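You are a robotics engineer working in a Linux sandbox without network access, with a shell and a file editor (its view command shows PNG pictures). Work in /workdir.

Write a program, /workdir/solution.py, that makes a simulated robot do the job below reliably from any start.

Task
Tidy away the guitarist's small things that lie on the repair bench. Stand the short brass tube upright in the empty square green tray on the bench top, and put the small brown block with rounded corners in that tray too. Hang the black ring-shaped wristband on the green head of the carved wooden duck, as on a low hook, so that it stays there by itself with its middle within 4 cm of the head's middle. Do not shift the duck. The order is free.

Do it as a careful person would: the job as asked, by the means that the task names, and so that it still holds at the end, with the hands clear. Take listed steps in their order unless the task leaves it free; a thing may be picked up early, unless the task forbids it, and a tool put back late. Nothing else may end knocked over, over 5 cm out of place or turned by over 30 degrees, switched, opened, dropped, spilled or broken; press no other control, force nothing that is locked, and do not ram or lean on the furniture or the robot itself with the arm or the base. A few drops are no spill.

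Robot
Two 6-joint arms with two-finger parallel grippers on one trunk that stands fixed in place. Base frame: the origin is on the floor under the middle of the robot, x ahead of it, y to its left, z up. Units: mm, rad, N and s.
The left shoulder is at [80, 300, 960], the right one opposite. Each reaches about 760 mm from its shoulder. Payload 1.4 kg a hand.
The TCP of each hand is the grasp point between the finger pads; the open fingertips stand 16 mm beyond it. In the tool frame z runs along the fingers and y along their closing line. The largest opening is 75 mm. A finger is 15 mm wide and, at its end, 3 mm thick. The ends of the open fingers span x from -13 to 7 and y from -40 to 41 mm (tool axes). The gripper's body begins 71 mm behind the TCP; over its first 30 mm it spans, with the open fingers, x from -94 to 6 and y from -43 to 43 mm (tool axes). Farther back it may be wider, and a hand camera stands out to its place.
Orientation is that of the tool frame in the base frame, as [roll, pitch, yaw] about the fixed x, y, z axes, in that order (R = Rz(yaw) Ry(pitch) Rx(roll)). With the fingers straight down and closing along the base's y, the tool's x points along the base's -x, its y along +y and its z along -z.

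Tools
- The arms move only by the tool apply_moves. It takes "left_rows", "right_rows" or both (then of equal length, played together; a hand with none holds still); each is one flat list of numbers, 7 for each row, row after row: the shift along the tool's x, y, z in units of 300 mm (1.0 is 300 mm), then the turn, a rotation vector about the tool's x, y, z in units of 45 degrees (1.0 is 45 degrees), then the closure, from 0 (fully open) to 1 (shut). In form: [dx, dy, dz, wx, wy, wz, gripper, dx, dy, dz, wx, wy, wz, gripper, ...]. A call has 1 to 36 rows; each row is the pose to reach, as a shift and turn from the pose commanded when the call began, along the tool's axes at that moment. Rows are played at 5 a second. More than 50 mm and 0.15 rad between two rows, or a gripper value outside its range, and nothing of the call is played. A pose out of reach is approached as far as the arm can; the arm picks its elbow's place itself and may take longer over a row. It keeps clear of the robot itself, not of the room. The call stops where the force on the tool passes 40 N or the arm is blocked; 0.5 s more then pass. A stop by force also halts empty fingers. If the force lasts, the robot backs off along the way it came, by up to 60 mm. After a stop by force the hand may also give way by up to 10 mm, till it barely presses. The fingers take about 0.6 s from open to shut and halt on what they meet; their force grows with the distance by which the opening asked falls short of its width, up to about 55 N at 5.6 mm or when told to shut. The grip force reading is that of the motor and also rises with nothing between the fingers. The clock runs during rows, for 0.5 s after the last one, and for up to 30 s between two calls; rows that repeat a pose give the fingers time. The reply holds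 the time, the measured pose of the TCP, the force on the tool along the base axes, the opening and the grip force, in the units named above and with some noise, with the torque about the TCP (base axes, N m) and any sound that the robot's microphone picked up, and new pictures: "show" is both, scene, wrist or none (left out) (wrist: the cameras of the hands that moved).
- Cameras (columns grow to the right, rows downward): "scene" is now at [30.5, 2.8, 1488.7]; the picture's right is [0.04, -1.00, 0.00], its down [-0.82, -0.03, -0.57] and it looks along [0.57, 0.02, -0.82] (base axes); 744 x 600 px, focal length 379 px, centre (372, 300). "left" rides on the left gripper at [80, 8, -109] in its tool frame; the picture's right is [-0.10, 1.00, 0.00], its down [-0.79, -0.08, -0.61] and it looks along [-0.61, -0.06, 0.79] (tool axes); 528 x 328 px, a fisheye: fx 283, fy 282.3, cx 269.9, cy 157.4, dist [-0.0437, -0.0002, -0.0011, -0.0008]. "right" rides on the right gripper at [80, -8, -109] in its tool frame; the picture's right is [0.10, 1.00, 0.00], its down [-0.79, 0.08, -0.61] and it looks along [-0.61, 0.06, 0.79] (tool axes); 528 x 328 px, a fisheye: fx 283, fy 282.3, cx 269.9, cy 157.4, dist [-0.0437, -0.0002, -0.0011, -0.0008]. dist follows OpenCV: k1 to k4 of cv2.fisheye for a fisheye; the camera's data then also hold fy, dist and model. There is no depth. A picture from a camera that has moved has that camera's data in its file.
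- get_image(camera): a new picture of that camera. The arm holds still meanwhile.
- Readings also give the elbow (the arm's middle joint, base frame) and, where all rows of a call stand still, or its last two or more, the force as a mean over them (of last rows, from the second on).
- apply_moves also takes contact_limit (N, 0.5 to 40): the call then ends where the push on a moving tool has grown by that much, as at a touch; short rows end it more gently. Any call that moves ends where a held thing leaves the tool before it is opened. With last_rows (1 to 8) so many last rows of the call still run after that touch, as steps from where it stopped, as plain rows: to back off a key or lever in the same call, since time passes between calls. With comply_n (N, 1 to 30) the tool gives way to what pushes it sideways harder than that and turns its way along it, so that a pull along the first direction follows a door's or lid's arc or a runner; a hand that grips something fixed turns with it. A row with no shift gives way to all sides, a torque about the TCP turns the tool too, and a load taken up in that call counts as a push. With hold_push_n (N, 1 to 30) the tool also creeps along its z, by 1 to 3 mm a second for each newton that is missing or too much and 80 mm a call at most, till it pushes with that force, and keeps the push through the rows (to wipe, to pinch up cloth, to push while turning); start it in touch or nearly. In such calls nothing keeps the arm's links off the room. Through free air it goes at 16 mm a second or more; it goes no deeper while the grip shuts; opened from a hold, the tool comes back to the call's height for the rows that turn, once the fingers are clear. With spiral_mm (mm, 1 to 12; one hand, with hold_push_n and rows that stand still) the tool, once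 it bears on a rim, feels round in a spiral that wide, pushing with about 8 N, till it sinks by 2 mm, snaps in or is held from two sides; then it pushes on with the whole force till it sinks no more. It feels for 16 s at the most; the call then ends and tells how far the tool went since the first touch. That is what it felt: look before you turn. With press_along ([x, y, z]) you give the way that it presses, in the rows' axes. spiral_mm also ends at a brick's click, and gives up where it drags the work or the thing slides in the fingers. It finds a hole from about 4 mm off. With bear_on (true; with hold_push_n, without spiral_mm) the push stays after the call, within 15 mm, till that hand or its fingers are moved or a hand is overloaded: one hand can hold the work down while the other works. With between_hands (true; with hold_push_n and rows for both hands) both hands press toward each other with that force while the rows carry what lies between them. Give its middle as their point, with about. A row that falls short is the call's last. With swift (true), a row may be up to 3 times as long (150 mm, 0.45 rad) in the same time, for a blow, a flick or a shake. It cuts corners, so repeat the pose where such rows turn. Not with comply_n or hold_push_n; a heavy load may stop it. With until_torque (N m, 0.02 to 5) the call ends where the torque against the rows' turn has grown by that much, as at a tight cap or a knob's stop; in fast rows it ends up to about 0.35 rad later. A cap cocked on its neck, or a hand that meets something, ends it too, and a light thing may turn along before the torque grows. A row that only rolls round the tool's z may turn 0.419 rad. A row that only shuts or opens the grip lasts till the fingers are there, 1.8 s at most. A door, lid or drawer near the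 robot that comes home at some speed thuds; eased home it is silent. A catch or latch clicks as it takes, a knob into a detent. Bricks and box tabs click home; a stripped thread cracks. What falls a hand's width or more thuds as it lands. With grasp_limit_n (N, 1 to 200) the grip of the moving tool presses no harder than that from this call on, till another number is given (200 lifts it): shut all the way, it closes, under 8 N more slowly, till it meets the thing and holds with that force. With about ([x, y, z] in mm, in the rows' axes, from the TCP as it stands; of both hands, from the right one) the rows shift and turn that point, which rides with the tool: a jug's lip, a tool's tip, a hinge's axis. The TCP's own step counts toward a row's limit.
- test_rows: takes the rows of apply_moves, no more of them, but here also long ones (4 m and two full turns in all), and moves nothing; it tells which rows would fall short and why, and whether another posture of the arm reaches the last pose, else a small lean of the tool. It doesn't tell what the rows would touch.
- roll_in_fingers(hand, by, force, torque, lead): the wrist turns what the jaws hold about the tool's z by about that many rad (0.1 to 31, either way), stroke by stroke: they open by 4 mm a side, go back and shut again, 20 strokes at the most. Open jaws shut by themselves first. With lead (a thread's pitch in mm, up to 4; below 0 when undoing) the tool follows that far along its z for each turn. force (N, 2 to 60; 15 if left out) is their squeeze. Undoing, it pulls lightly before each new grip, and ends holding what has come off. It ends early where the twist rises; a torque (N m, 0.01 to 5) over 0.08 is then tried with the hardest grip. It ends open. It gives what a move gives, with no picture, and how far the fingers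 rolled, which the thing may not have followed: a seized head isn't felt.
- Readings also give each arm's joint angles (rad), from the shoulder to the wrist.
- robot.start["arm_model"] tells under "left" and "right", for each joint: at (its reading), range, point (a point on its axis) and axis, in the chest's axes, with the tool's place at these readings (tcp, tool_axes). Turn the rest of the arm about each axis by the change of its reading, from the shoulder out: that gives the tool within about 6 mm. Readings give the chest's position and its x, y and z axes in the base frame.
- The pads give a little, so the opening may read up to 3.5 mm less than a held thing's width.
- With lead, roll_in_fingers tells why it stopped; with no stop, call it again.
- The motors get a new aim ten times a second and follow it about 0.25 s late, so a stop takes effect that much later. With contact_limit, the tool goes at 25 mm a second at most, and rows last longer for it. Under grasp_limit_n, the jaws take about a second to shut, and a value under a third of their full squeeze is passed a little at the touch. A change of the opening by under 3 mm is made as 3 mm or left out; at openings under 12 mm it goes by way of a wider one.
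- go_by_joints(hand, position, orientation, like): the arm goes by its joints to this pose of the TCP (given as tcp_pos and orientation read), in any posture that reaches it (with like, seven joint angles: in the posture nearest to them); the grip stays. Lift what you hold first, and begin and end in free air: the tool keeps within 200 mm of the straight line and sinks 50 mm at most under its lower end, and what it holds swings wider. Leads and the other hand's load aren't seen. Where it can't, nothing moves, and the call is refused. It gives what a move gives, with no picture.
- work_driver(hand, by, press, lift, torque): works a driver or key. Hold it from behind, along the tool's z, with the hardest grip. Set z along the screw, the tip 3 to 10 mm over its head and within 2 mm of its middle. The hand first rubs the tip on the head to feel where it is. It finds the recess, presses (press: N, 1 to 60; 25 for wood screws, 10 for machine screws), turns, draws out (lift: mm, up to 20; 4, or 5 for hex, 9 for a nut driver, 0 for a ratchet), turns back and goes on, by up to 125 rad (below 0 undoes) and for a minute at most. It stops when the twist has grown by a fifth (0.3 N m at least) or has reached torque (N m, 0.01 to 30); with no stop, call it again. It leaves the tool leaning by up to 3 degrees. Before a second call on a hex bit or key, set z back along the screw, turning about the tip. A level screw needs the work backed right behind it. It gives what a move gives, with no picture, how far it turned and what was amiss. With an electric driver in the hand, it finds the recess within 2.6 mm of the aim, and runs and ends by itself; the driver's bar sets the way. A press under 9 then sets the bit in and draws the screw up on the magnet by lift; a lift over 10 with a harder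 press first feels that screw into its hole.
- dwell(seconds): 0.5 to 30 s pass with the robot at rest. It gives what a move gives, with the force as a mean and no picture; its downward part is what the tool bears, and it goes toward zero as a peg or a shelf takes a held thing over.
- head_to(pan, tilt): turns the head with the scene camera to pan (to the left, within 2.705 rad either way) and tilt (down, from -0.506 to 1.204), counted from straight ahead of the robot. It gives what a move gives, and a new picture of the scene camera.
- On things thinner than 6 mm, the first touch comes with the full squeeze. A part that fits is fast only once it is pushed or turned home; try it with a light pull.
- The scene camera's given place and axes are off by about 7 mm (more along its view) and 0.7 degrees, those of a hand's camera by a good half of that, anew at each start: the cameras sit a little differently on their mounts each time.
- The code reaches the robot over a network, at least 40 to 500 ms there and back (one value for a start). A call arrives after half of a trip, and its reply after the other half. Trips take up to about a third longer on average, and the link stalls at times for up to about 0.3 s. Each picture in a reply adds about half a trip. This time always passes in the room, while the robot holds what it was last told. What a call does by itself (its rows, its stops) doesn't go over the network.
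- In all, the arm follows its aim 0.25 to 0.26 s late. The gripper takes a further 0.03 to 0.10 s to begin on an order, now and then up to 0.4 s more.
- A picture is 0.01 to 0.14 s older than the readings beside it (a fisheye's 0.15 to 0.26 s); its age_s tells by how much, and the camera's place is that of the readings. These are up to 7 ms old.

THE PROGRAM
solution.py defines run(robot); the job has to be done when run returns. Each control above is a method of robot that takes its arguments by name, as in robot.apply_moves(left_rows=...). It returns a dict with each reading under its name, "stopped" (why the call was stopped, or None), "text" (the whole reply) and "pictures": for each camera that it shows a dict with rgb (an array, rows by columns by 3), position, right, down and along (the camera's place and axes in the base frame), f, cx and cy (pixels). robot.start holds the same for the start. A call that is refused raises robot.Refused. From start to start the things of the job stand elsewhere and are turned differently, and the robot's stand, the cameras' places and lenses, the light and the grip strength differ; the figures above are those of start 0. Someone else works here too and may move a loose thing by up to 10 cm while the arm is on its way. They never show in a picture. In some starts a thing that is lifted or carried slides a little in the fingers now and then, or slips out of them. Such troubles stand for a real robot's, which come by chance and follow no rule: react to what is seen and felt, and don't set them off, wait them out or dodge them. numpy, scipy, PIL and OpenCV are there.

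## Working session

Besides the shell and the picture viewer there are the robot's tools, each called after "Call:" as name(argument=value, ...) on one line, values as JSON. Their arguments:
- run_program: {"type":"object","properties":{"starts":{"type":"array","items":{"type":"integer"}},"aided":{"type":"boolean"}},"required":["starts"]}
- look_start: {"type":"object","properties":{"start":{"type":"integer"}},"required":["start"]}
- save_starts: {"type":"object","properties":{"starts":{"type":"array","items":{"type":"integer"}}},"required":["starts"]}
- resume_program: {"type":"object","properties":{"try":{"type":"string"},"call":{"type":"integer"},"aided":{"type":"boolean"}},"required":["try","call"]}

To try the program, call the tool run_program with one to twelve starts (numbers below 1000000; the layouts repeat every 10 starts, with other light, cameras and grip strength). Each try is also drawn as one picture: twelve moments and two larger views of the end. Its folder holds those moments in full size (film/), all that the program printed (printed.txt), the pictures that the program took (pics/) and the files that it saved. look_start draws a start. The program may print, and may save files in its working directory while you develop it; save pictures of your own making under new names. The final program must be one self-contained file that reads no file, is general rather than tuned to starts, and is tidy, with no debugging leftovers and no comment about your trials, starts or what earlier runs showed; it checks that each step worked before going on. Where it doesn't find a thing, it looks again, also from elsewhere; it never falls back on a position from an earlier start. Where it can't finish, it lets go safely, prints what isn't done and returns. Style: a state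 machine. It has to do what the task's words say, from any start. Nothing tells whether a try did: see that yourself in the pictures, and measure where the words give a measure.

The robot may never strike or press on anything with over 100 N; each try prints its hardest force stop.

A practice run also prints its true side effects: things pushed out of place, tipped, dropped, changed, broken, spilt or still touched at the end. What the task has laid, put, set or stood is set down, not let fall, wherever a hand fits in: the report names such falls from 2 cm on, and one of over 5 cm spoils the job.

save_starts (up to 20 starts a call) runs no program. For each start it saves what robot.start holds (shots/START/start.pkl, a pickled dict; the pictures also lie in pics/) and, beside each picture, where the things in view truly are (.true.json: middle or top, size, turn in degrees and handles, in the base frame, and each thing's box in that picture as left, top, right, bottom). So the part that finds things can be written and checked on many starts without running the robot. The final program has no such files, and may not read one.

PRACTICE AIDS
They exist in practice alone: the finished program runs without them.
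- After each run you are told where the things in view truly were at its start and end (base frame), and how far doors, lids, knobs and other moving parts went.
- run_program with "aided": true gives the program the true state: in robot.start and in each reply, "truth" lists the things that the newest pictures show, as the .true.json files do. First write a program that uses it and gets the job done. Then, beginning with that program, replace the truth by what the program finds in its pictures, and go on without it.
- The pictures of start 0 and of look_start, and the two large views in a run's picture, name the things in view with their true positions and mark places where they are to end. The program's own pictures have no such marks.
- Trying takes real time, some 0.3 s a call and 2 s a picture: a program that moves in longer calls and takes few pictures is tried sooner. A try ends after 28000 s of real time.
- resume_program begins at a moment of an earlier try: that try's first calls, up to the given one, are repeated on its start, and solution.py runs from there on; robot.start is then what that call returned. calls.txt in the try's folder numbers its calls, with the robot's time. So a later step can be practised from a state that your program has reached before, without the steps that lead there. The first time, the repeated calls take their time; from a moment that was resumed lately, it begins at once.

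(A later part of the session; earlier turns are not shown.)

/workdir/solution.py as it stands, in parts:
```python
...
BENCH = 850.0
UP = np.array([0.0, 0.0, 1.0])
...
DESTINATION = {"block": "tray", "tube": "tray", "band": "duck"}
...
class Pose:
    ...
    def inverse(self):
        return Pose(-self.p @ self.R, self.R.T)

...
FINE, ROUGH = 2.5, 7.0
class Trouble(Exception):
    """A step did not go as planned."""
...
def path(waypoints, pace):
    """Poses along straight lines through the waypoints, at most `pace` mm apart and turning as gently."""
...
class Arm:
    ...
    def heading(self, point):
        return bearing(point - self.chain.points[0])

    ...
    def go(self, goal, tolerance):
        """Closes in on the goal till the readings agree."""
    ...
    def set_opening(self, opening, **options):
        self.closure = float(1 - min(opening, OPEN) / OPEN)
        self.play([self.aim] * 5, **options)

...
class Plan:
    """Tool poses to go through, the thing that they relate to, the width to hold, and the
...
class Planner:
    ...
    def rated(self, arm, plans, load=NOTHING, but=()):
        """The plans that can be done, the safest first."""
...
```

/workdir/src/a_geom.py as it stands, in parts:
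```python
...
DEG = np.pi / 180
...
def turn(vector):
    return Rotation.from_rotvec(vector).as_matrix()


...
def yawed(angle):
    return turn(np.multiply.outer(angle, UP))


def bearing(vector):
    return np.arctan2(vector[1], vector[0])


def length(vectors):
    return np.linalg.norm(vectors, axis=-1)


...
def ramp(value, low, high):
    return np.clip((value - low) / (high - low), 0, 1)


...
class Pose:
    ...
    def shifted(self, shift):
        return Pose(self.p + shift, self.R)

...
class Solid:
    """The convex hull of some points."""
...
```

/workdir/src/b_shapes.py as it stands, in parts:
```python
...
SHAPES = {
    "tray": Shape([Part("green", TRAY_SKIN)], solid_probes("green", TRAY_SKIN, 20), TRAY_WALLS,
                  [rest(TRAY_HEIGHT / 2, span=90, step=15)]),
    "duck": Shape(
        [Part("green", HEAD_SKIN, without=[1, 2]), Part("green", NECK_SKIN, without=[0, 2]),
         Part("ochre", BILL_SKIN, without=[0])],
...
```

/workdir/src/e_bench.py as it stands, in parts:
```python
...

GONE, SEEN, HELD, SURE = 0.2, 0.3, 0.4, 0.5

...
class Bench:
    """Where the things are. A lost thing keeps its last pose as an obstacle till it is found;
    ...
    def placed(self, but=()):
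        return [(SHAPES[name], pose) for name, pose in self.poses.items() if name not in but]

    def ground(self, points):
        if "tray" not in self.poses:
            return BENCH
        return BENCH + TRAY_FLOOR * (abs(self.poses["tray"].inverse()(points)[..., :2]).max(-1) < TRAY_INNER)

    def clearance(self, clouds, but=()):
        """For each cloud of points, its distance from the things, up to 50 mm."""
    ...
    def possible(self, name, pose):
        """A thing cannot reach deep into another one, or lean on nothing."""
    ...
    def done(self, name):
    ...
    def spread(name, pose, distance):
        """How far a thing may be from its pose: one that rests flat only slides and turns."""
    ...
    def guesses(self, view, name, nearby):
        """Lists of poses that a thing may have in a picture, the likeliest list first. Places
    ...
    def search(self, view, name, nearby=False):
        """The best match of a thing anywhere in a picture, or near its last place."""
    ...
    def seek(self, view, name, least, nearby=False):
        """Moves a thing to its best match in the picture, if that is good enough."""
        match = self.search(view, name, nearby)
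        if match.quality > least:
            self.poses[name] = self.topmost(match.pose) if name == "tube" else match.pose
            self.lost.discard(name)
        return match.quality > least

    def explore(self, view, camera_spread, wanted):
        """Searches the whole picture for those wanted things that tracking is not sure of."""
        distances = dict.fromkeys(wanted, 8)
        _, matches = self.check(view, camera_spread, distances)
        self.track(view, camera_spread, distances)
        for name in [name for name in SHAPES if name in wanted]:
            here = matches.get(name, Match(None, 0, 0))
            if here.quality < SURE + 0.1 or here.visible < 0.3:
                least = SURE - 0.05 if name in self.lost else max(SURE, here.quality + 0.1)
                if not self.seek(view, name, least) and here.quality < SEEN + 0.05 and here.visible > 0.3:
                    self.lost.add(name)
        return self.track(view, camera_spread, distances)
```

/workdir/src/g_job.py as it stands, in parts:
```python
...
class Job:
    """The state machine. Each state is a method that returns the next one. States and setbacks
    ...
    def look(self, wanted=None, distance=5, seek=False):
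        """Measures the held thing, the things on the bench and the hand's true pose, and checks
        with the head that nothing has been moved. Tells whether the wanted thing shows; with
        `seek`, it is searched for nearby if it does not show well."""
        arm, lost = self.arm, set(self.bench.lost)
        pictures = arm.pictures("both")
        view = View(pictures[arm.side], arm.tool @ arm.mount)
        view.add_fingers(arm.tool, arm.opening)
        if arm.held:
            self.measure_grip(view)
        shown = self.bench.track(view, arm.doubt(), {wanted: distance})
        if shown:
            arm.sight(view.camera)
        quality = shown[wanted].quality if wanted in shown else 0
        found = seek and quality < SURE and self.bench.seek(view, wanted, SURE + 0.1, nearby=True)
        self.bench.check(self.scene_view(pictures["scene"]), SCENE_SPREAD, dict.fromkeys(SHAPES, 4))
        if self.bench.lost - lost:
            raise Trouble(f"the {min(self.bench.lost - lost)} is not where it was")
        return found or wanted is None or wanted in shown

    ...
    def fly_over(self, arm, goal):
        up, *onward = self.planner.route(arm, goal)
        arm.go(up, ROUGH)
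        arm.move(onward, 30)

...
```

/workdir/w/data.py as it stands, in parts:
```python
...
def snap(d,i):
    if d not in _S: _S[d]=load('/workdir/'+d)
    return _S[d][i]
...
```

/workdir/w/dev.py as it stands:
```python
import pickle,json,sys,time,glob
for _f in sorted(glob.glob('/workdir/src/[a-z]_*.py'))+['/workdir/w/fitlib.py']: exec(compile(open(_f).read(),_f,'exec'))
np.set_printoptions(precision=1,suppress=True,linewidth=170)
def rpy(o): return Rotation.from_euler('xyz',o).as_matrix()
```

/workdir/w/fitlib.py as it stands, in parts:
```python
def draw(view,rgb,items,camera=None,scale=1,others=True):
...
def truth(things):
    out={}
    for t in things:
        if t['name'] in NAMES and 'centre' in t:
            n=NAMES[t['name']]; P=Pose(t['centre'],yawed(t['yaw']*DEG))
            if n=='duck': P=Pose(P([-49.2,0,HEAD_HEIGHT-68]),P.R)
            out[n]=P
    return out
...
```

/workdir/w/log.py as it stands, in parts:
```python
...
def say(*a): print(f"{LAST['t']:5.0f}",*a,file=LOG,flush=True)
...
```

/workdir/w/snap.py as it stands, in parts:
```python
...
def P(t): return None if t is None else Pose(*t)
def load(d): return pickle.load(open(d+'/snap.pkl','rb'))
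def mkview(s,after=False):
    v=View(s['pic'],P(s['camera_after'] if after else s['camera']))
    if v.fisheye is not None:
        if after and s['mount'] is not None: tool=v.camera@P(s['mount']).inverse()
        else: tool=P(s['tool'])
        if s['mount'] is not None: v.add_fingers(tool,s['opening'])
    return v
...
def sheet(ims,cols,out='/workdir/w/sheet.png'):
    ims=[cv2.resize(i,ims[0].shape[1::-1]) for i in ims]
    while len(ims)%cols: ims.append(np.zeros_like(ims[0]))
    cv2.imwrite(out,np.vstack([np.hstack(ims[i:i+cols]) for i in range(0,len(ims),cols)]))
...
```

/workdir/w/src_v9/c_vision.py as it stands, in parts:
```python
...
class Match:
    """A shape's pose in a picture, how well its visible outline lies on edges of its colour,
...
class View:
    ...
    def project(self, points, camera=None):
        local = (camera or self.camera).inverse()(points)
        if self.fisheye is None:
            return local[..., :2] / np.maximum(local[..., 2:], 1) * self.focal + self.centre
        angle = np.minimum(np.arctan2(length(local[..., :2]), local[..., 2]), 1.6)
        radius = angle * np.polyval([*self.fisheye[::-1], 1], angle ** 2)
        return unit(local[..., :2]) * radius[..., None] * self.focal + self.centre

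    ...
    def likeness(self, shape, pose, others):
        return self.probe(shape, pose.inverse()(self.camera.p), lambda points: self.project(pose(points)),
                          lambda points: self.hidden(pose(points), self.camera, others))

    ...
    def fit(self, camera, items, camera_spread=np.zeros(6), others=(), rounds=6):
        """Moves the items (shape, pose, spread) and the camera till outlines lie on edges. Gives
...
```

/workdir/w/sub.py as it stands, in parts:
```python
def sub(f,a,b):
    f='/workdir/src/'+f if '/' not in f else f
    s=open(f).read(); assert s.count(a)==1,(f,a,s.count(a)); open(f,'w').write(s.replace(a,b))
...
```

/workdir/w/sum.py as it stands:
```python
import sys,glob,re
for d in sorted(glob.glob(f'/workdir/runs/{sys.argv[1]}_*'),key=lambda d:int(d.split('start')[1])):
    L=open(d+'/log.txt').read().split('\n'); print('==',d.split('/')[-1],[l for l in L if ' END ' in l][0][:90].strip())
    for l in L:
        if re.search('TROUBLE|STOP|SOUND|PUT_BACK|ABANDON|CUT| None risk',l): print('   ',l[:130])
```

Call:
run_program(starts=[91,92], aided=true)

```text
start 91: the program ran to its end; ended at 289 s after 140 calls; force stops 0; side effects: none; picture: runs/037_start91/film.png
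truly, at the start (base frame, mm): brass slide middle [516.0, -38.0, 880.0], turned -106.0 degrees; green tested tray top [620.0, -220.0, 853.0], turned 0.0 degrees; felt waxing block middle [625.0, -93.0, 865.0], turned -22.0 degrees; wristband middle [580.0, 10.0, 857.0], turned 0.0 degrees; carved duck middle [563.0, 200.0, 918.0], turned 0.0 degrees; green tested tray middle [620.0, -220.0, 875.0], turned 0.0 degrees; red instrument lead plug middle [710.0, 348.0, 857.0], turned 0.0 degrees; fuzz pedal foot button middle [748.0, -300.0, 897.0], slid to -0.0 (shut 0.0, open 3.0); rechargeable battery middle [734.0, -186.0, 859.0], turned 99.0 degrees; red instrument lead far plug middle [750.0, 338.0, 857.0], turned 0.0 degrees; red instrument lead middle [730.0, 174.0, 854.0]; guitar lead far plug middle [555.0, 628.0, 857.0], turned -1.0 degrees; rechargeable battery middle [734.0, -138.0, 859.0], turned 94.0 degrees; blue instrument lead plug middle [785.0, 348.0, 857.0], turned 0.0 degrees; fuzz pedal middle [790.0, -300.0, 870.0], turned -90.0 degrees; nine volt battery middle [734.0, -90.0, 859.0], turned 89.0 degrees
truly, at the end (base frame, mm): brass slide middle [655.0, -241.0, 884.0], turned -155.0 degrees; green tested tray top [620.0, -220.0, 853.0], turned 0.0 degrees; felt waxing block middle [619.0, -202.0, 869.0], turned 11.0 degrees; wristband middle [512.0, 203.0, 954.0], turned 12.0 degrees; carved duck middle [563.0, 200.0, 918.0], turned 0.0 degrees; guitar lead far plug middle [555.0, 628.0, 857.0], turned -1.0 degrees; green tested tray middle [620.0, -220.0, 875.0], turned 0.0 degrees
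truly, parts that move: fuzz pedal foot button slides from 0 (shut) to 3 (open) mm: -0 at the start, -0 to -0 on the way, -0 at the end; battery tester test button slides from 0 (shut) to 3 (open) mm: -0 at the start, -0 to -0 on the way, -0 at the end; fuzz pedal fuzz knob turns from 0 (shut) to 270 (open) degrees: 135 at the start, 135 to 135 on the way, 135 at the end; fuzz pedal level knob turns from 0 (shut) to 270 (open) degrees: 135 at the start, 135 to 135 on the way, 135 at the end
Done.

start 92: the program ran to its end; ended at 302 s after 163 calls; force stops 0; side effects: none; picture: runs/037_start92/film.png
truly, at the start (base frame, mm): brass slide middle [654.0, -26.0, 880.0], turned -165.0 degrees; green tested tray top [620.0, -220.0, 853.0], turned 0.0 degrees; felt waxing block middle [444.0, -71.0, 865.0], turned 57.0 degrees; wristband middle [580.0, 10.0, 857.0], turned 0.0 degrees; carved duck middle [563.0, 200.0, 918.0], turned 0.0 degrees; green tested tray middle [620.0, -220.0, 875.0], turned 0.0 degrees; red instrument lead plug middle [710.0, 348.0, 857.0], turned 0.0 degrees; fuzz pedal foot button middle [748.0, -300.0, 897.0], slid to -0.0 (shut 0.0, open 3.0); red instrument lead far plug middle [750.0, 338.0, 857.0], turned 0.0 degrees; rechargeable battery middle [734.0, -186.0, 859.0], turned 99.0 degrees; red instrument lead middle [730.0, 174.0, 854.0]; guitar lead far plug middle [555.0, 628.0, 857.0], turned -1.0 degrees; rechargeable battery middle [734.0, -138.0, 859.0], turned 94.0 degrees; blue instrument lead plug middle [785.0, 348.0, 857.0], turned 0.0 degrees; fuzz pedal middle [790.0, -300.0, 870.0], turned -90.0 degrees; nine volt battery middle [734.0, -90.0, 859.0], turned 89.0 degrees
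truly, at the end (base frame, mm): brass slide middle [653.0, -239.0, 884.0], turned 150.0 degrees; green tested tray top [619.0, -218.0, 853.0], turned 0.0 degrees; felt waxing block middle [636.0, -198.0, 869.0], turned 41.0 degrees; wristband middle [513.0, 203.0, 953.0], turned 13.0 degrees; carved duck middle [563.0, 200.0, 918.0], turned 0.0 degrees; guitar lead far plug middle [555.0, 628.0, 857.0], turned -1.0 degrees; green tested tray middle [619.0, -218.0, 875.0], turned 0.0 degrees
truly, parts that move: fuzz pedal foot button slides from 0 (shut) to 3 (open) mm: -0 at the start, -0 to -0 on the way, -0 at the end; fuzz pedal fuzz knob turns from 0 (shut) to 270 (open) degrees: 135 at the start, 135 to 135 on the way, 135 at the end; battery tester test button slides from 0 (shut) to 3 (open) mm: -0 at the start, -0 to -0 on the way, -0 at the end; fuzz pedal level knob turns from 0 (shut) to 270 (open) degrees: 135 at the start, 135 to 135 on the way, 135 at the end
Done.
```

```bash
cd /workdir && for s in 91 92; do echo == $s; d=runs/037_start$s; n=$(grep -n "tube slipped" $d/log.txt | head -1 | cut -d: -f1); [ -n "$n" ] && sed -n "$((n-5)),\$p" $d/log.txt | grep -v "watch#" | grep -i "tube\|STOP\|TROUBLE\|grip" | cut -c1-200 | head -34; c=$(grep -o "STOP c[0-9]*" $d/log.txt | head -1 | tr -dc 0-9); [ -n "$c" ] && awk -v c=$c '$1>=c-2 && $1<=c' $d/moves.txt; done
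```

```text
== 91
== 92
```

```bash
cd /workdir && python w/sum.py 037; grep -v "watch#\|look#" runs/037_start91/log.txt | cut -c1-170 | sed -n 6,60p
```

```text
== 037_start91 288 END effort 32 {'block': True, 'tube': True, 'band': True} [('tray', [620.0, -220.0,
       60 PUT_BACK c24
== 037_start92 302 END effort 44 {'block': True, 'tube': True, 'band': True} [('tray', [619.0, -218.0,
       54 PUT_BACK c23
      143 PUT_BACK c74
      180 PUT_BACK c97
   13     search tube 0.77/1.0 [525.  -33.7 880. ] up[0. 0. 1.]
   13   scene#0 c5  tray:0.92/1.0 duck:0.67/1.0 band:0.48/1.0 block:0.84/1.0 tube:0.77/1.0  2.4s
   13 CHOOSE c5
   13   plan tube right tube risk 0.08 open 55 at [525.2 -33.8 892. ] lean 52 head 45 2.5s  
   13 APPROACH c5
   27   overlook right 25 True flaws [ 0.2 -0.5 -0.5 -1.9  0.9 -1.5] [-3.4  2.5  0.8] mount [  77.2   -3.9 -101.9]
   27 CHOOSE c9
   27   plan tube right tube risk 0.08 open 55 at [525.5 -33.1 892. ] lean 52 head 45 2.6s  
   27 APPROACH c9
   52 GRASP c21
   56 LIFT c22
   60     grip [29.9  1.  24.8] d[21.6  1.  19.4] [-0.6  0.2  1.2] q0.90/0.9 w22.4 at [522.2 -32.9 879.7] tilt2 ([514.0, -38.0, 881.0], 1)
   60 PUT_BACK c24
   60 RELEASE c24
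   66 CHOOSE c27
   66   plan tube right tube risk 0.08 open 55 at [521. -34. 892.] lean 52 head 45 2.6s  
   66 APPROACH c27
   96 GRASP c43
  100 LIFT c44
  104     grip [9.8 0.  5.8] SAME q0.83/0.7 w22.6 at [520.3 -35.6 911.6] tilt0 ([513.0, -39.0, 911.0], 0)
  104 CARRY c47
  112     grip [9.8 0.  5.8] SAME q0.86/0.7 w22.6 at [ 665.1 -239.   954.1] tilt0 ([657.0, -240.0, 953.0], 0)
  118     grip [9.8 0.  5.8] SAME q0.83/0.7 w22.6 at [ 661.6 -239.   904.4] tilt1 ([650.0, -243.0, 905.0], 1)
  124     grip [9.8 0.  5.8] SAME q0.83/0.7 w22.6 at [ 665.1 -239.5  907.9] tilt0 ([654.0, -242.0, 909.0], 0)
  128   plan tube right tray risk 0.46 open 33 at [ 669.1 -239.6  894.3] lean 52 head 6 1.0s err [-1.8  0.4 -1.2]
  128 RELEASE c60
  135 CHOOSE c64
  135   plan block right block risk 0.21 open 65 at [631.1 -89.  869.7] lean 48 head -21 0.5s  
  135 APPROACH c64
  159 GRASP c76
  163 LIFT c77
  169     grip [2.1 0.  5.4] SAME q0.46/0.9 w34.4 at [634.  -89.  899.7] tilt1 ([624.0, -94.0, 901.0], 1)
  169 CARRY c81
  176     grip [2.1 0.  5.4] SAME q0.53/0.9 w34.4 at [ 627.8 -198.2  943.5] tilt0 ([617.0, -202.0, 947.0], 0)
  184     grip [2.1 0.  5.4] SAME q0.66/0.6 w34.4 at [ 634.  -198.4  898.8] tilt1 ([623.0, -203.0, 899.0], 1)
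  187     grip [2.1 0.  5.4] SAME q0.54/0.5 w34.4 at [ 629.1 -196.9  893.3] tilt0 ([619.0, -203.0, 896.0], 1)
  191   plan block right tray risk 0.51 open 44 at [ 627.4 -198.   873.2] lean 48 head 10 1.1s err [-0.2  1.  -1.4]
  191 RELEASE c93
  197 CHOOSE c97
  197   plan band left band risk 0.38 open 34 at [573.8 -16.8 867.3] lean 48 head -14 1.7s  
  197 APPROACH c97
  215   overlook left 25 True flaws [-0.1 -0.3 -0.2 -2.9  1.6  0.5] [-5.9  3.5 -0.3] mount [  79.    11.2 -111.6]
  215 CHOOSE c103
  215   plan band left band risk 0.50 open 34 at [590.9  49.4 867.3] lean 48 head -13 1.7s  
  215 APPROACH c103
  246 GRASP c118
  249 LIFT c119
  252     grip [  2.8 -31.2  10.5] d[-1.4  1.3 -0.4] [ 0.9 -0.1 -1. ] q0.86/0.8 w5.0 at [590.4  18.9 885.3] tilt1 ([580.0, 11.0, 884.0], 2)
  252 CARRY c121
  260     grip [  2.8 -31.2  10.5] SAME q0.88/0.8 w5.0 at [ 541.6  208.7 1009.8] tilt21 ([532.0, 198.0, 1011.0], 21)
  266     grip [  2.8 -31.2  10.5] SAME q0.74/0.8 w5.0 at [534.3 211.7 987.4] tilt22 ([525.0, 206.0, 987.0], 23)
  269     grip [  2.8 -31.2  10.5] SAME q0.85/0.8 w5.0 at [535.5 210.4 992.3] tilt21 ([526.0, 203.0, 991.0], 22)
  274   plan band left duck risk 0.63 open 13 at [521.  240.1 972.2] lean 26 head -1 1.0s err [-0.4  1.5 -2.1]
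  274 RELEASE c133
  281 CHOOSE c137
```

Call:
resume_program(try="036_start91", call=28, aided=true)

```text
start 91: the program ran to its end; ended at 541 s after 191 calls; force stops 0; side effects: none; picture: runs/038_start91/film.png
truly, at the start (base frame, mm): brass slide middle [516.0, -38.0, 880.0], turned -106.0 degrees; green tested tray top [620.0, -220.0, 853.0], turned 0.0 degrees; felt waxing block middle [625.0, -93.0, 865.0], turned -22.0 degrees; wristband middle [580.0, 10.0, 857.0], turned 0.0 degrees; carved duck middle [563.0, 200.0, 918.0], turned 0.0 degrees; green tested tray middle [620.0, -220.0, 875.0], turned 0.0 degrees; red instrument lead plug middle [710.0, 348.0, 857.0], turned 0.0 degrees; fuzz pedal foot button middle [748.0, -300.0, 897.0], slid to -0.0 (shut 0.0, open 3.0); rechargeable battery middle [734.0, -186.0, 859.0], turned 99.0 degrees; red instrument lead far plug middle [750.0, 338.0, 857.0], turned 0.0 degrees; red instrument lead middle [730.0, 174.0, 854.0]; guitar lead far plug middle [555.0, 628.0, 857.0], turned -1.0 degrees; rechargeable battery middle [734.0, -138.0, 859.0], turned 94.0 degrees; blue instrument lead plug middle [785.0, 348.0, 857.0], turned 0.0 degrees; fuzz pedal middle [790.0, -300.0, 870.0], turned -90.0 degrees; nine volt battery middle [734.0, -90.0, 859.0], turned 89.0 degrees
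truly, at the end (base frame, mm): brass slide middle [593.0, -242.0, 884.0], turned 118.0 degrees; green tested tray top [620.0, -220.0, 853.0], turned 0.0 degrees; felt waxing block middle [637.0, -201.0, 869.0], turned 28.0 degrees; wristband middle [512.0, 202.0, 953.0], turned 14.0 degrees; carved duck middle [563.0, 201.0, 918.0], turned -1.0 degrees; guitar lead far plug middle [555.0, 628.0, 857.0], turned -1.0 degrees; green tested tray middle [620.0, -220.0, 875.0], turned 0.0 degrees
truly, parts that move: fuzz pedal foot button slides from 0 (shut) to 3 (open) mm: -0 at the start, -0 to -0 on the way, -0 at the end; battery tester test button slides from 0 (shut) to 3 (open) mm: -0 at the start, -0 to -0 on the way, -0 at the end; fuzz pedal fuzz knob turns from 0 (shut) to 270 (open) degrees: 135 at the start, 135 to 135 on the way, 135 at the end; fuzz pedal level knob turns from 0 (shut) to 270 (open) degrees: 135 at the start, 135 to 135 on the way, 135 at the end
approach: the right hand does not get to its place
carry: the tube slipped out of the fingers
carry: the tube slipped out of the fingers
Done.
```

```bash
cd /workdir && d=runs/038_start91; grep -v "watch#" $d/log.txt | grep -i "tube\|STOP\|TROUBLE\|grip\|search" | cut -c1-185 | head -90; for c in $(grep -o "STOP c[0-9]*" $d/log.txt | tr -dc '0-9\n'); do awk -v c=$c '$1>=c-1 && $1<=c' $d/moves.txt; done
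```

```text
   76     search tray 0.92/1.0 [ 628.9 -217.   875. ] up[0. 0. 1.]
   76     search duck 0.67/1.0 [521.5 206.  965.3] up[0. 0. 1.]
   76     search band 0.46/1.0 [588.2  15.  857. ] up[0. 0. 1.]
   76     search block 0.45/0.9 [740.9 349.8 867.5] up[0. 1. 0.]
   76     search tube 0.69/1.0 [609.2 -77.7 862.5] up[-1.  0.  0.]
   76   scene#0 c3  tray:0.92/1.0 duck:0.65/1.0 band:0.46/1.0 block:0.50/0.9 tube:0.67/1.0  8.3s
   96   look#1 c7 d[-0.2  0.5 -0.5] 0.1 tray:0.89/0.6 duck:0.59/1.0 band:0.87/1.0 block:0.39/1.0 tube:0.39/1.0  0.3s
  110   look#4 c12 d[-0.5 -0.4 -0.6] 0.5 tray:0.90/1.0 band:0.90/1.0 tube:0.33/1.0  band@[590.6  17.4 857. ] e[10.6  7.4  0. ] 0.1s
  114   look#6 c14 d[-0.   0.7 -0.6] 0.2 tray:0.74/0.9 band:0.90/1.0 tube:0.30/1.0  band@[590.7  17.9 857. ] e[10.7  7.9  0. ] 0.1s
  119   look#8 c17 d[ 1.1 -0.6 -0.5] 0.2 tray:0.68/0.8 band:0.89/0.9 tube:0.34/0.6  band@[590.7  16.9 857. ] e[10.7  6.9  0. ] 0.1s
  125     grip [ 2.2 30.9  8.8] d[-0.5 -1.6 -0.4] [-1.  -0.1  1.1] q0.83/0.8 w5.4 at [591.8  16.1 883.7] tilt2 ([580.0, 8.0, 884.0], 1)
  125   look#10 c20 d[-0.6  0.8  0.5] 0.2 tray:0.72/0.9 tube:0.32/1.0  0.1s
  132     grip [ 2.2 30.9  8.8] SAME q0.84/0.8 w5.4 at [ 537.1  204.1 1007.6] tilt20 ([529.0, 195.0, 1008.0], 20)
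  132   look#12 c23 d[ 2.9  0.1 -0.2] 0.7 tray:0.86/0.8 duck:0.67/0.5 block:0.34/0.7 tube:0.33/1.0  duck@[524.4 209.1 965.3] e[10.6  9.1  0. ] 0.1s
  136     grip [ 2.2 30.9  8.8] SAME q0.75/0.8 w5.4 at [535.7 207.1 992.9] tilt20 ([524.0, 198.0, 992.0], 20)
  136   look#14 c25 d[0.2 0.2 0.4] 0.0 tray:0.84/0.7 duck:0.56/0.5 block:0.33/0.6 tube:0.34/1.0  duck@[524.4 209.6 965.3] e[10.6  9.6  0. ] 0.1s
  146   look#16 c31 d[ 0.  -0.3  0.4] 0.2 tray:0.83/0.7 duck:0.70/0.5 block:0.32/1.0 tube:0.33/1.0 band:0.85/0.8  band@[522.8 210.9 954.7] e[10.8  8.9  1.7] 0.1s
  146   plan tube right tube risk 0.15 open 55 at [605.8 -78.4 870.2] lean 36 head 1 4.7s  
  166   look#18 c37 d[-0.5 -1.9  2.1] 0.3 tray:0.89/1.0 duck:0.63/0.8 tube:0.52/1.0 band:0.45/0.7  0.2s
  166   plan tube right tube risk 0.12 open 55 at [618.6 -73.3 869.9] lean 40 head 3 4.4s  
  179   look#19 c40 d[1.3 0.1 1.9] 1.4 block:0.24/0.4  tube@[610.4 -73.8 862.5] e[ 25.4   7.2 -15.5] 0.1s
  183   look#21 c42 d[-1.3  4.3 -9.4] 0.7 tray:0.79/0.7 tube:0.48/0.9  tube@[607.7 -77.4 862.5] e[ 22.7   3.6 -15.5] 0.1s
  183     search tube 0.60/0.9 [584.8 -80.6 880.7] up[-0.2  0.   1. ]
  193   look#23 c46 d[ 1.  -0.4 -0.8] 0.2 tray:0.80/0.7 block:0.35/0.3 tube:0.51/1.0  tube@[607.7 -77.9 862.5] e[ 22.7   3.1 -15.5] 0.1s
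  199   TROUBLE Trouble('the right hand does not get to its place')
  216     search block 0.42/0.8 [653.9 -87.4 865. ] up[0. 0. 1.]
  216   scene#25 c56  tray:0.92/1.0 duck:0.67/0.8 block:0.49/0.9 tube:0.73/1.0 band:0.73/0.6  4.7s
  216   plan tube right tube risk 0.22 open 55 at [597.  -80.4 870.2] lean 36 head -4 4.2s  
  234   look#26 c59 d[-0.9  0.4  2.2] 0.3 tray:0.87/0.4 block:0.00/0.3  tube@[612.6 -81.7 862.5] e[ 24.6  -0.7 -14.5] 0.1s
  238   look#28 c61 d[-0.2  1.5 -1.9] 0.5 tray:0.87/1.0 tube:0.41/1.0  tube@[608.5 -78.1 862.5] e[ 20.5   2.9 -14.5] 0.1s
  238     search tube 0.45/1.0 [609.3 -76.9 862.5] up[-1.  0.  0.]
  246   look#30 c64 d[ 0.6 -0.2 -0.1] 0.3 tray:0.75/0.7 tube:0.45/1.0  tube@[607.3 -78.1 862.5] e[ 19.3   2.9 -14.5] 0.1s
  250   look#32 c66 d[ 0.6 -1.1  0. ] 0.1 tray:0.67/0.6 tube:0.52/1.0  tube@[606.6 -77.3 862.5] e[ 18.6   3.7 -14.5] 0.1s
  257     grip [-5.7  0.  15.6] SAME q0.45/0.7 w22.6 at [603.3 -81.8 888.5] tilt89 ([584.0, -85.0, 902.0], 56)
  264     grip [-5.7  0.  15.6] SAME q0.44/0.7 w22.6 at [ 478.1 -276.1  963.2] tilt89 ([461.0, -266.0, 977.0], 57)
  267     grip [-5.7  0.  15.6] SAME q0.52/0.7 w22.6 at [ 470.1 -274.2  922.8] tilt89 ([461.0, -269.0, 937.0], 55)
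  272     grip [-5.7  0.  15.6] SAME q0.54/0.7 w22.6 at [ 473.  -274.1  894.3] tilt90 ([463.0, -269.0, 908.0], 55)
  276 STOP c77 stopped in row 4 (right hand): the held thing left the tool; the commanded pose is now the measured one
  276   TROUBLE Trouble('the tube slipped out of the fingers')
  289     search block 0.84/0.9 [647.5 -91.7 865. ] up[0. 0. 1.]
  289     search tube 0.73/1.0 [ 470.5 -270.1  862.5] up[-1.  0.  0.]
  289   scene#42 c83  tray:0.91/1.0 duck:0.66/0.8 block:0.84/0.9 band:0.73/0.6 tube:0.73/1.0  3.4s
  321     grip [3.3 0.  4.5] SAME q0.55/1.0 w34.4 at [650.  -91.8 890.2] tilt0 ([638.0, -95.0, 890.0], 0)
  332     grip [3.3 0.  4.5] SAME q0.60/1.0 w34.4 at [ 646.1 -198.4  939.7] tilt1 ([634.0, -202.0, 940.0], 2)
  339     grip [3.3 0.  4.5] SAME q0.69/0.7 w34.4 at [ 647.1 -199.3  893.6] tilt0 ([635.0, -201.0, 894.0], 1)
  351   plan tube right tube risk 0.58 open 55 at [ 470.2 -285.5  870.5] lean -32 head -89 1.5s  
  365   look#59 c116 d[-3.   0.2 -3.3] 0.7 tray:0.90/1.0 tube:0.37/0.9 block:0.85/1.0  tube@[ 469.1 -271.8  862.5] e[4.1 2.2 0.5] 0.1s
  365     search tube 0.83/1.0 [ 474.7 -271.3  862.5] up[-1.  0.  0.]
  372   look#61 c120 d[ 3.1 -0.5  2.7] 0.8 tray:0.86/0.7 tube:0.85/1.0 block:0.91/1.0  tube@[ 473.2 -270.9  862.5] e[8.2 3.1 0.5] 0.1s
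  377   look#63 c122 d[-0.7 -0.5  1.2] 0.1 tray:0.86/0.5 tube:0.90/1.0 block:0.93/1.0  tube@[ 473.1 -271.   862.5] e[8.1 3.  0.5] 0.1s
  380   look#65 c124 d[-0.   0.3  0.2] 0.1 tray:0.81/0.4 tube:0.89/1.0 block:0.87/0.6  tube@[ 473.1 -271.1  862.5] e[8.1 2.9 0.5] 0.1s
  387     grip [ 7.2  0.  12.7] SAME q0.82/0.6 w22.8 at [ 473.2 -271.   889. ] tilt90 ([465.0, -274.0, 887.0], 90)
  390 STOP c128 stopped in row 7 (right hand): the held thing left the tool; the commanded pose is now the measured one
  390   TROUBLE Trouble('the tube slipped out of the fingers')
  402     search tube 0.70/1.0 [ 462.9 -278.6  862.5] up[-1.  0.  0.]
  402   scene#69 c133  tray:0.92/1.0 duck:0.67/0.8 band:0.71/0.6 block:0.84/1.0 tube:0.68/1.0  3.0s
  402   plan tube right tube risk 0.29 open 75 at [ 459.  -279.4  870.2] lean 36 head 4 9.5s  
  421   look#70 c136 d[-0.2  2.1 -3.8] 0.5 tray:0.90/0.8 block:0.86/0.6  tube@[ 462.7 -279.2  862.5] e[6.7 3.8 0.5] 0.1s
  425   look#72 c138 d[1.1 1.9 3.9] 0.7 tray:0.81/0.8 block:0.75/0.4 tube:0.90/1.0  tube@[ 464.5 -280.3  862.5] e[8.5 2.7 0.5] 0.1s
  432   look#74 c142 d[ 0.  -0.6  1.2] 0.6 tray:0.71/0.7 tube:0.90/1.0  tube@[ 465.2 -280.3  862.5] e[9.2 2.7 0.5] 0.1s
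  435   look#76 c144 d[ 0.2 -0.2  0.4] 0.1 tray:0.70/0.7 tube:0.83/1.0  tube@[ 465.2 -279.8  862.5] e[9.2 3.2 0.5] 0.1s
  439   look#78 c146 d[-0.2 -0.3  0.1] 0.3 tray:0.59/0.6 tube:0.59/1.0  tube@[ 465.1 -279.7  862.5] e[9.1 3.3 0.5] 0.1s
  444     grip [0.7 0.  6.9] SAME q0.52/0.8 w60.0 at [ 462.7 -281.1  886.3] tilt90 ([453.0, -284.0, 885.0], 90)
  450     grip [0.7 0.  6.9] SAME q0.65/0.8 w60.0 at [ 470.5 -328.6  922. ] tilt90 ([460.0, -331.0, 921.0], 90)
  457     grip [0.7 0.  6.9] SAME q0.62/0.8 w60.0 at [ 473.4 -329.9  893.3] tilt90 ([462.0, -335.0, 894.0], 90)
  461   plan tube right None risk 0.20 open 75 at [ 470.1 -328.1  868.5] lean 36 head -34 0.9s err [ 3.  -0.6 -2.3]
  467   look#86 c161 d[ 0.5 -0.3  0.9] 0.2 tray:0.83/0.9 block:0.77/0.4 tube:0.91/1.0  tube@[ 475.5 -330.7  862.5] e[10.5  4.3  0.5] 0.1s
  467   plan tube right tube risk 0.44 open 55 at [ 466.7 -343.6  870.2] lean -36 head -124 2.0s  
  482   look#88 c165 d[ 5.6 -0.3  0.1] 1.3 tray:0.83/0.5 tube:0.58/0.7  tube@[ 471.6 -329.1  862.5] e[6.6 5.9 0.5] 0.1s
  486   look#90 c167 d[-0.3 -0.1  1.1] 0.1 tube:0.42/1.0  tube@[ 472.5 -328.9  862.5] e[7.5 6.1 0.5] 0.1s
  486     search tube 0.83/1.0 [ 479.7 -333.7  862.5] up[-1.  0.  0.]
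  494   look#92 c171 d[-0.3  0.7 -0.3] 0.2 tube:0.85/1.0  tube@[ 480.  -334.6  862.5] e[15.   0.4  0.5] 0.1s
  497   look#94 c173 d[ 0.   0.5 -0.2] 0.1 tube:0.89/1.0  tube@[ 480.  -335.6  862.5] e[15.  -0.6  0.5] 0.1s
  504     grip [ 7.3  0.  14.3] SAME q0.85/0.6 w22.8 at [ 476.5 -334.5  887.4] tilt90 ([462.0, -334.0, 886.0], 90)
  514     grip [ 7.3  0.  14.3] SAME q0.81/0.6 w22.8 at [ 607.9 -240.8  957.6] tilt0 ([597.0, -246.0, 958.0], 1)
  522     grip [ 7.3  0.  14.3] SAME q0.73/0.3 w22.8 at [ 607.4 -239.4  909.9] tilt0 ([598.0, -242.0, 909.0], 1)
  524   plan tube right tray risk 0.42 open 43 at [ 602.8 -239.9  897.4] lean 53 head 6 0.8s err [-6.4  0.9  0.9]
  532   look#102 c188 d[-0.2  0.3  0.8] 0.3 tray:0.92/0.5 block:0.90/0.4 tube:0.86/0.5  tube@[ 603.1 -237.9  883. ] e[10.1  4.1 -1. ] 0.1s
  541   scene#104 c191  tray:0.91/1.0 duck:0.67/0.8 band:0.69/0.6 block:0.84/1.0 tube:0.69/0.8  0.2s
  541 END effort 65 {'block': True, 'tube': True, 'band': True} [('tray', [620.0, -220.0, 875.0], 0), ('duck', [563.0, 201.0, 918.0], 0), ('band', [512.0, 202.0, 953.0], 32), ('block', 
76 272 r 1 cmd [0. 0. 0.] at [463.5, -267.3, 903.0] F [2.1, 0.6, -2.0] w 22.6
77 276 r 4 cmd [ -2.5  -1.8 -25.6] at [463.3, -267.9, 888.9] F [-0.2, 1.1, -0.7] w 0.0
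127 387 r 1 cmd [0. 0. 0.] at [470.9, -285.1, 897.7] F [2.9, -1.3, -1.5] w 22.8
128 390 r 26 cmd [150.2  98.2  85.7] at [510.9, -275.3, 941.9] F [-8.3, 0.7, -2.0] w 0.0
```

```bash
cd /workdir && cat > w/ev9.py <<'E'
# leaning tube: per rest, best match in chosen snaps.  ev9.py RUNDIR idx...
exec(open('/workdir/w/snap.py').read().split("if __name__")[0])
def solid(n,o):
    s=Solid.__new__(Solid); s.normals,s.offsets=n,o; return s
S=load(sys.argv[1]); ims=[]
for i in map(int,sys.argv[2:]):
    s=S[i]; v=mkview(s,True); v.screens+=[(solid(n,o),P(p)) for n,o,p in s['screens']]
    b=Bench(); b.poses={n:P(p) for n,p in s['after'].items()}; b.lost=set(s['lost']); b.front=422
    T=truth(S[0]['truth']); off=b.poses['tray'].p-T['tray'].p
    b.poses['block']=T['block'].shifted(off); b.lost.discard('block')
    tp=T['tube'].p+off; sh=SHAPES['tube']; oth=b.placed(b.lost|{'tube'}); out=[]
    for poses in b.guesses(v,'tube',False):
        best=Match(None,0,0)
        for pose in poses:
            _,(m,)=v.fit(v.camera,[(sh,pose,b.spread('tube',pose,12))],others=oth,rounds=4)
            m.like=v.likeness(sh,m.pose,oth); m.quality*=ramp(m.like,.25,.55)
            if m.quality>best.quality and m.visible>.3: best=m
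        out.append('-' if best.pose is None else f'{best.quality:.2f}{"" if b.possible("tube",best.pose) else "X"} e{(best.pose.p-tp).round()} t{np.arccos(best.pose.R[2,2])/DEG:.0f} h{bearing(best.pose.R[:,2])/DEG:.0f}')
    pose=Pose(tp,yawed(-3*DEG)@turn([0,54*DEG,0])); _,(m,)=v.fit(v.camera,[(sh,pose,b.spread('tube',pose,5))],others=oth)
    print(i,'scene' if v.fisheye is None else 'hand',' | '.join(out),f'|| true {m.quality:.2f} e{(m.pose.p-tp).round()} t{np.arccos(m.pose.R[2,2])/DEG:.0f} h{bearing(m.pose.R[:,2])/DEG:.0f}')
    im=draw(v,s['pic']['rgb'],[(sh,m.pose)]+oth,scale=3); c=v.project(tp)*3; r=int(np.clip(v.focal[0]/length(tp-v.camera.p)*55,25,110)*3)
    im=cv2.resize(cv2.getRectSubPix(im,(2*r,2*r),(float(c[0]),float(c[1]))),(330,330),interpolation=cv2.INTER_AREA)
    ims.append(im if v.fisheye is None else im[::-1,::-1].copy())
sheet(ims,4)
E
python w/ev9.py runs/038_start91 0 1 4 10 16 18 21 23
```

```text
0 scene 0.40 e[-43. 316.   2.] t0 h0 | 0.66X e[ 12.  -5. -16.] t90 h-5 | 0.64 e[-3.  2.  4.] t37 h18 | 0.67 e[-0.  1. -1.] t57 h4 || true 0.61 e[-0.  1. -0.] t54 h-4
1 hand 0.27 e[-6. -1.  2.] t0 h0 | 0.68X e[ 15. -10. -16.] t90 h-14 | 0.77 e[-5.  5.  3.] t46 h4 | 0.75X e[ 6. -3. -5.] t57 h-2 || true 0.70 e[-0.  1. -0.] t54 h-2
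4 hand 0.20 e[-15.  12.   2.] t0 h0 | 0.68X e[ 10.  -9. -16.] t90 h160 | 0.85 e[-1.  2.  1.] t56 h-6 | 0.86 e[-1.  2.  0.] t54 h-5 || true 0.86 e[-0.  1. -0.] t53 h-5
10 hand 0.03 e[-39.  31.   2.] t0 h0 | - | 0.71 e[-2.  1. -1.] t51 h-2 | 0.37X e[-47.  31.  -0.] t71 h134 || true 0.83 e[ 1.  1. -1.] t52 h-3
16 hand 0.22 e[15. -1.  2.] t0 h0 | 0.69X e[ 10. -16. -16.] t90 h152 | 0.75 e[-3.  3.  2.] t50 h-1 | 0.75 e[ 4. -4. -3.] t72 h-19 || true 0.74 e[-0.  0. -0.] t53 h-3
18 hand 0.27 e[-5.  0.  2.] t0 h0 | 0.68X e[ 18.  10. -16.] t90 h-170 | 0.84 e[-6. -1.  5.] t46 h-7 | 0.85 e[ 3.  3. -1.] t51 h-5 || true 0.83 e[1. 2. 0.] t52 h-4
21 hand 0.28 e[14. -0.  2.] t0 h0 | 0.71X e[ 12.   3. -16.] t90 h3 | 0.86 e[-2.  1. -1.] t43 h-5 | 0.88 e[ 1.  1. -2.] t50 h-3 || true 0.87 e[ 0.  1. -1.] t50 h-4
23 hand 0.38 e[2. 1. 2.] t0 h0 | 0.56 e[ 19.   5. -16.] t90 h7 | 0.84 e[ 1.  1. -2.] t51 h-4 | 0.84 e[ 1.  1. -2.] t49 h-4 || true 0.67 e[ 6.  1. -1.] t55 h-3
```

View /workdir/w/sheet.png

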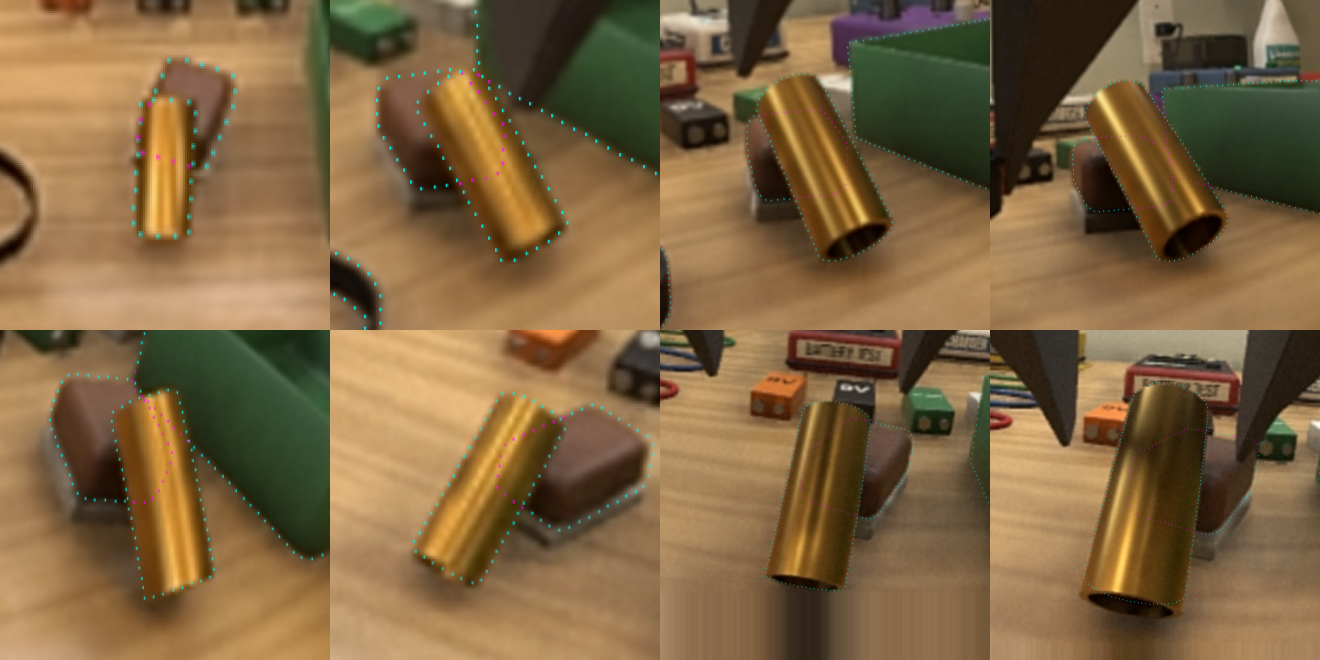

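```bash
cd /workdir && python - <<'E'
import sys; sys.path.insert(0,'w')
from sub import sub
sub('src/g_job.py','''        found = seek and quality < SURE and self.bench.seek(view, wanted, SURE + 0.1, nearby=True)
''','''        found = seek and quality < CLEAR and self.bench.seek(view, wanted, max(CLEAR, quality + 0.15), nearby=True)
''')
sub('src/e_bench.py','GONE, SEEN, HELD, SURE = 0.2, 0.3, 0.4, 0.5','GONE, SEEN, HELD, SURE, CLEAR = 0.2, 0.3, 0.4, 0.5, 0.6')
sub('src/e_bench.py','if here.quality < SURE + 0.1 or','if here.quality < CLEAR or')
E
cat > w/stage.py <<'E'
# staged topples (dev): STAGE = {layout index by tube's start: kind}; kinds: block, wall, inside, duck, free
_carry=Job.carry; ST={'done':False}; _rng=np.random.default_rng(int(time.time()))
import os
_n=int(open('/workdir/w/stage.txt').read()) if os.path.exists('/workdir/w/stage.txt') else 0
KIND=STAGE[_rng.integers(len(STAGE))]
if KIND=='block': DESTINATION={k:DESTINATION[k] for k in ('tube','block','band')}
def carry(s):
    arm=s.arm
    if arm.held!='tube' or ST['done']: return _carry(s)
    ST['done']=True; b=s.bench; plans=[]; sh=SHAPES['tube']; kind=KIND
    support={'block':'block','wall':'tray','inside':'tray','duck':'duck'}.get(kind)
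    for _ in range(4000):
        foot=np.r_[_rng.uniform([b.front+50,-290],[670,190]),0]; foot[2]=b.ground(foot); h=_rng.uniform(-np.pi,np.pi); tilt=30*DEG
        if (foot[2]>BENCH)!=(kind=='inside') and not (kind=='block' and foot[2]>BENCH and b.done('block')): continue
        def at(t,yaw=0): 
            R=turn(t*yawed(h)[:,1]); return Pose(foot+12.5*yawed(h)[:,0]+R@(30*UP-12.5*yawed(h)[:,0])+2*UP,R@yawed(yaw))
        if b.clearance(at(tilt)(sh.corners))<4 or b.clearance(at(0)(sh.corners))<4: continue
        if support is None:
            if b.clearance(at(90*DEG)(sh.corners))<15 or foot[1]>30: continue
        elif b.clearance(at(62*DEG)(sh.corners),[n for n in b.poses if n!=support])>-2: continue
        g0=bearing(arm.grip.R.T@np.array([0,1.,0]))
        for sw in (-20,10,40):
            tool=at(tilt,arm.heading(foot)+sw*DEG+np.pi/2-g0)@arm.grip.inverse()
            plans.append(Plan([tool.shifted(r*UP) for r in (70,30,0)],None,25,14,0))
        if len(plans)>150: break
    plans=s.planner.rated(arm,plans)[:12]
    if not plans: say('STAGE none',kind); return _carry(s)
    p=plans[_rng.integers(len(plans))]; s.fly_over(arm,p.stations[0])
    for st in p.stations: arm.go(st,FINE)
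    W=arm.tool@arm.grip; say('STAGE',kind,W.p,'top',W.R[:,2],f'h{bearing(W.R[:,2])/DEG:.0f}')
    arm.held=None; arm.set_opening(40); arm.go(arm.tool.shifted(70*UP),ROUGH); arm.set_opening(0); arm.held='tube'
    raise Trouble('the tube slipped out of the fingers')
Job.carry=carry
E
sed -i '/^import os$/d;/^_n=int/d' w/stage.py
cat > w/f_a.py <<'E'
LIMIT=1000; STAGE=['block','wall','inside']
E
cat > w/tub.py <<'E'
import sys,glob,re
for d in sorted(glob.glob(f'/workdir/runs/{sys.argv[1]}_*'),key=lambda d:int(d.split('start')[1])):
    L=open(d+'/log.txt').read().split('\n'); e=[l for l in L if ' END ' in l][0]
    print('==',d.split('/')[-1],e[:75].strip(),re.findall(r"\('tube.*",e)); on=False; last=''
    for l in L:
        on|='STAGE' in l or 'tube slipped' in l
        if on and re.search('STAGE|TROUBLE|STOP|SOUND|PUT_BACK|ABANDON|CUT|plan tube|search tube',l): print('   ',l.strip()[:135])
        if on and ' grip ' in l and 'LIFT' in last and 'w22' in l.replace('w23','w22').replace('w24','w22'): print('      ',l[l.index(' q'):])
        last=l if re.search('[A-Z]{4,} c',l) else last
E
w/mk.sh w/f_a.py w/log.py w/stage.py && python -c "import ast;ast.parse(open('solution.py').read())" && echo built
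```

```text
built
```

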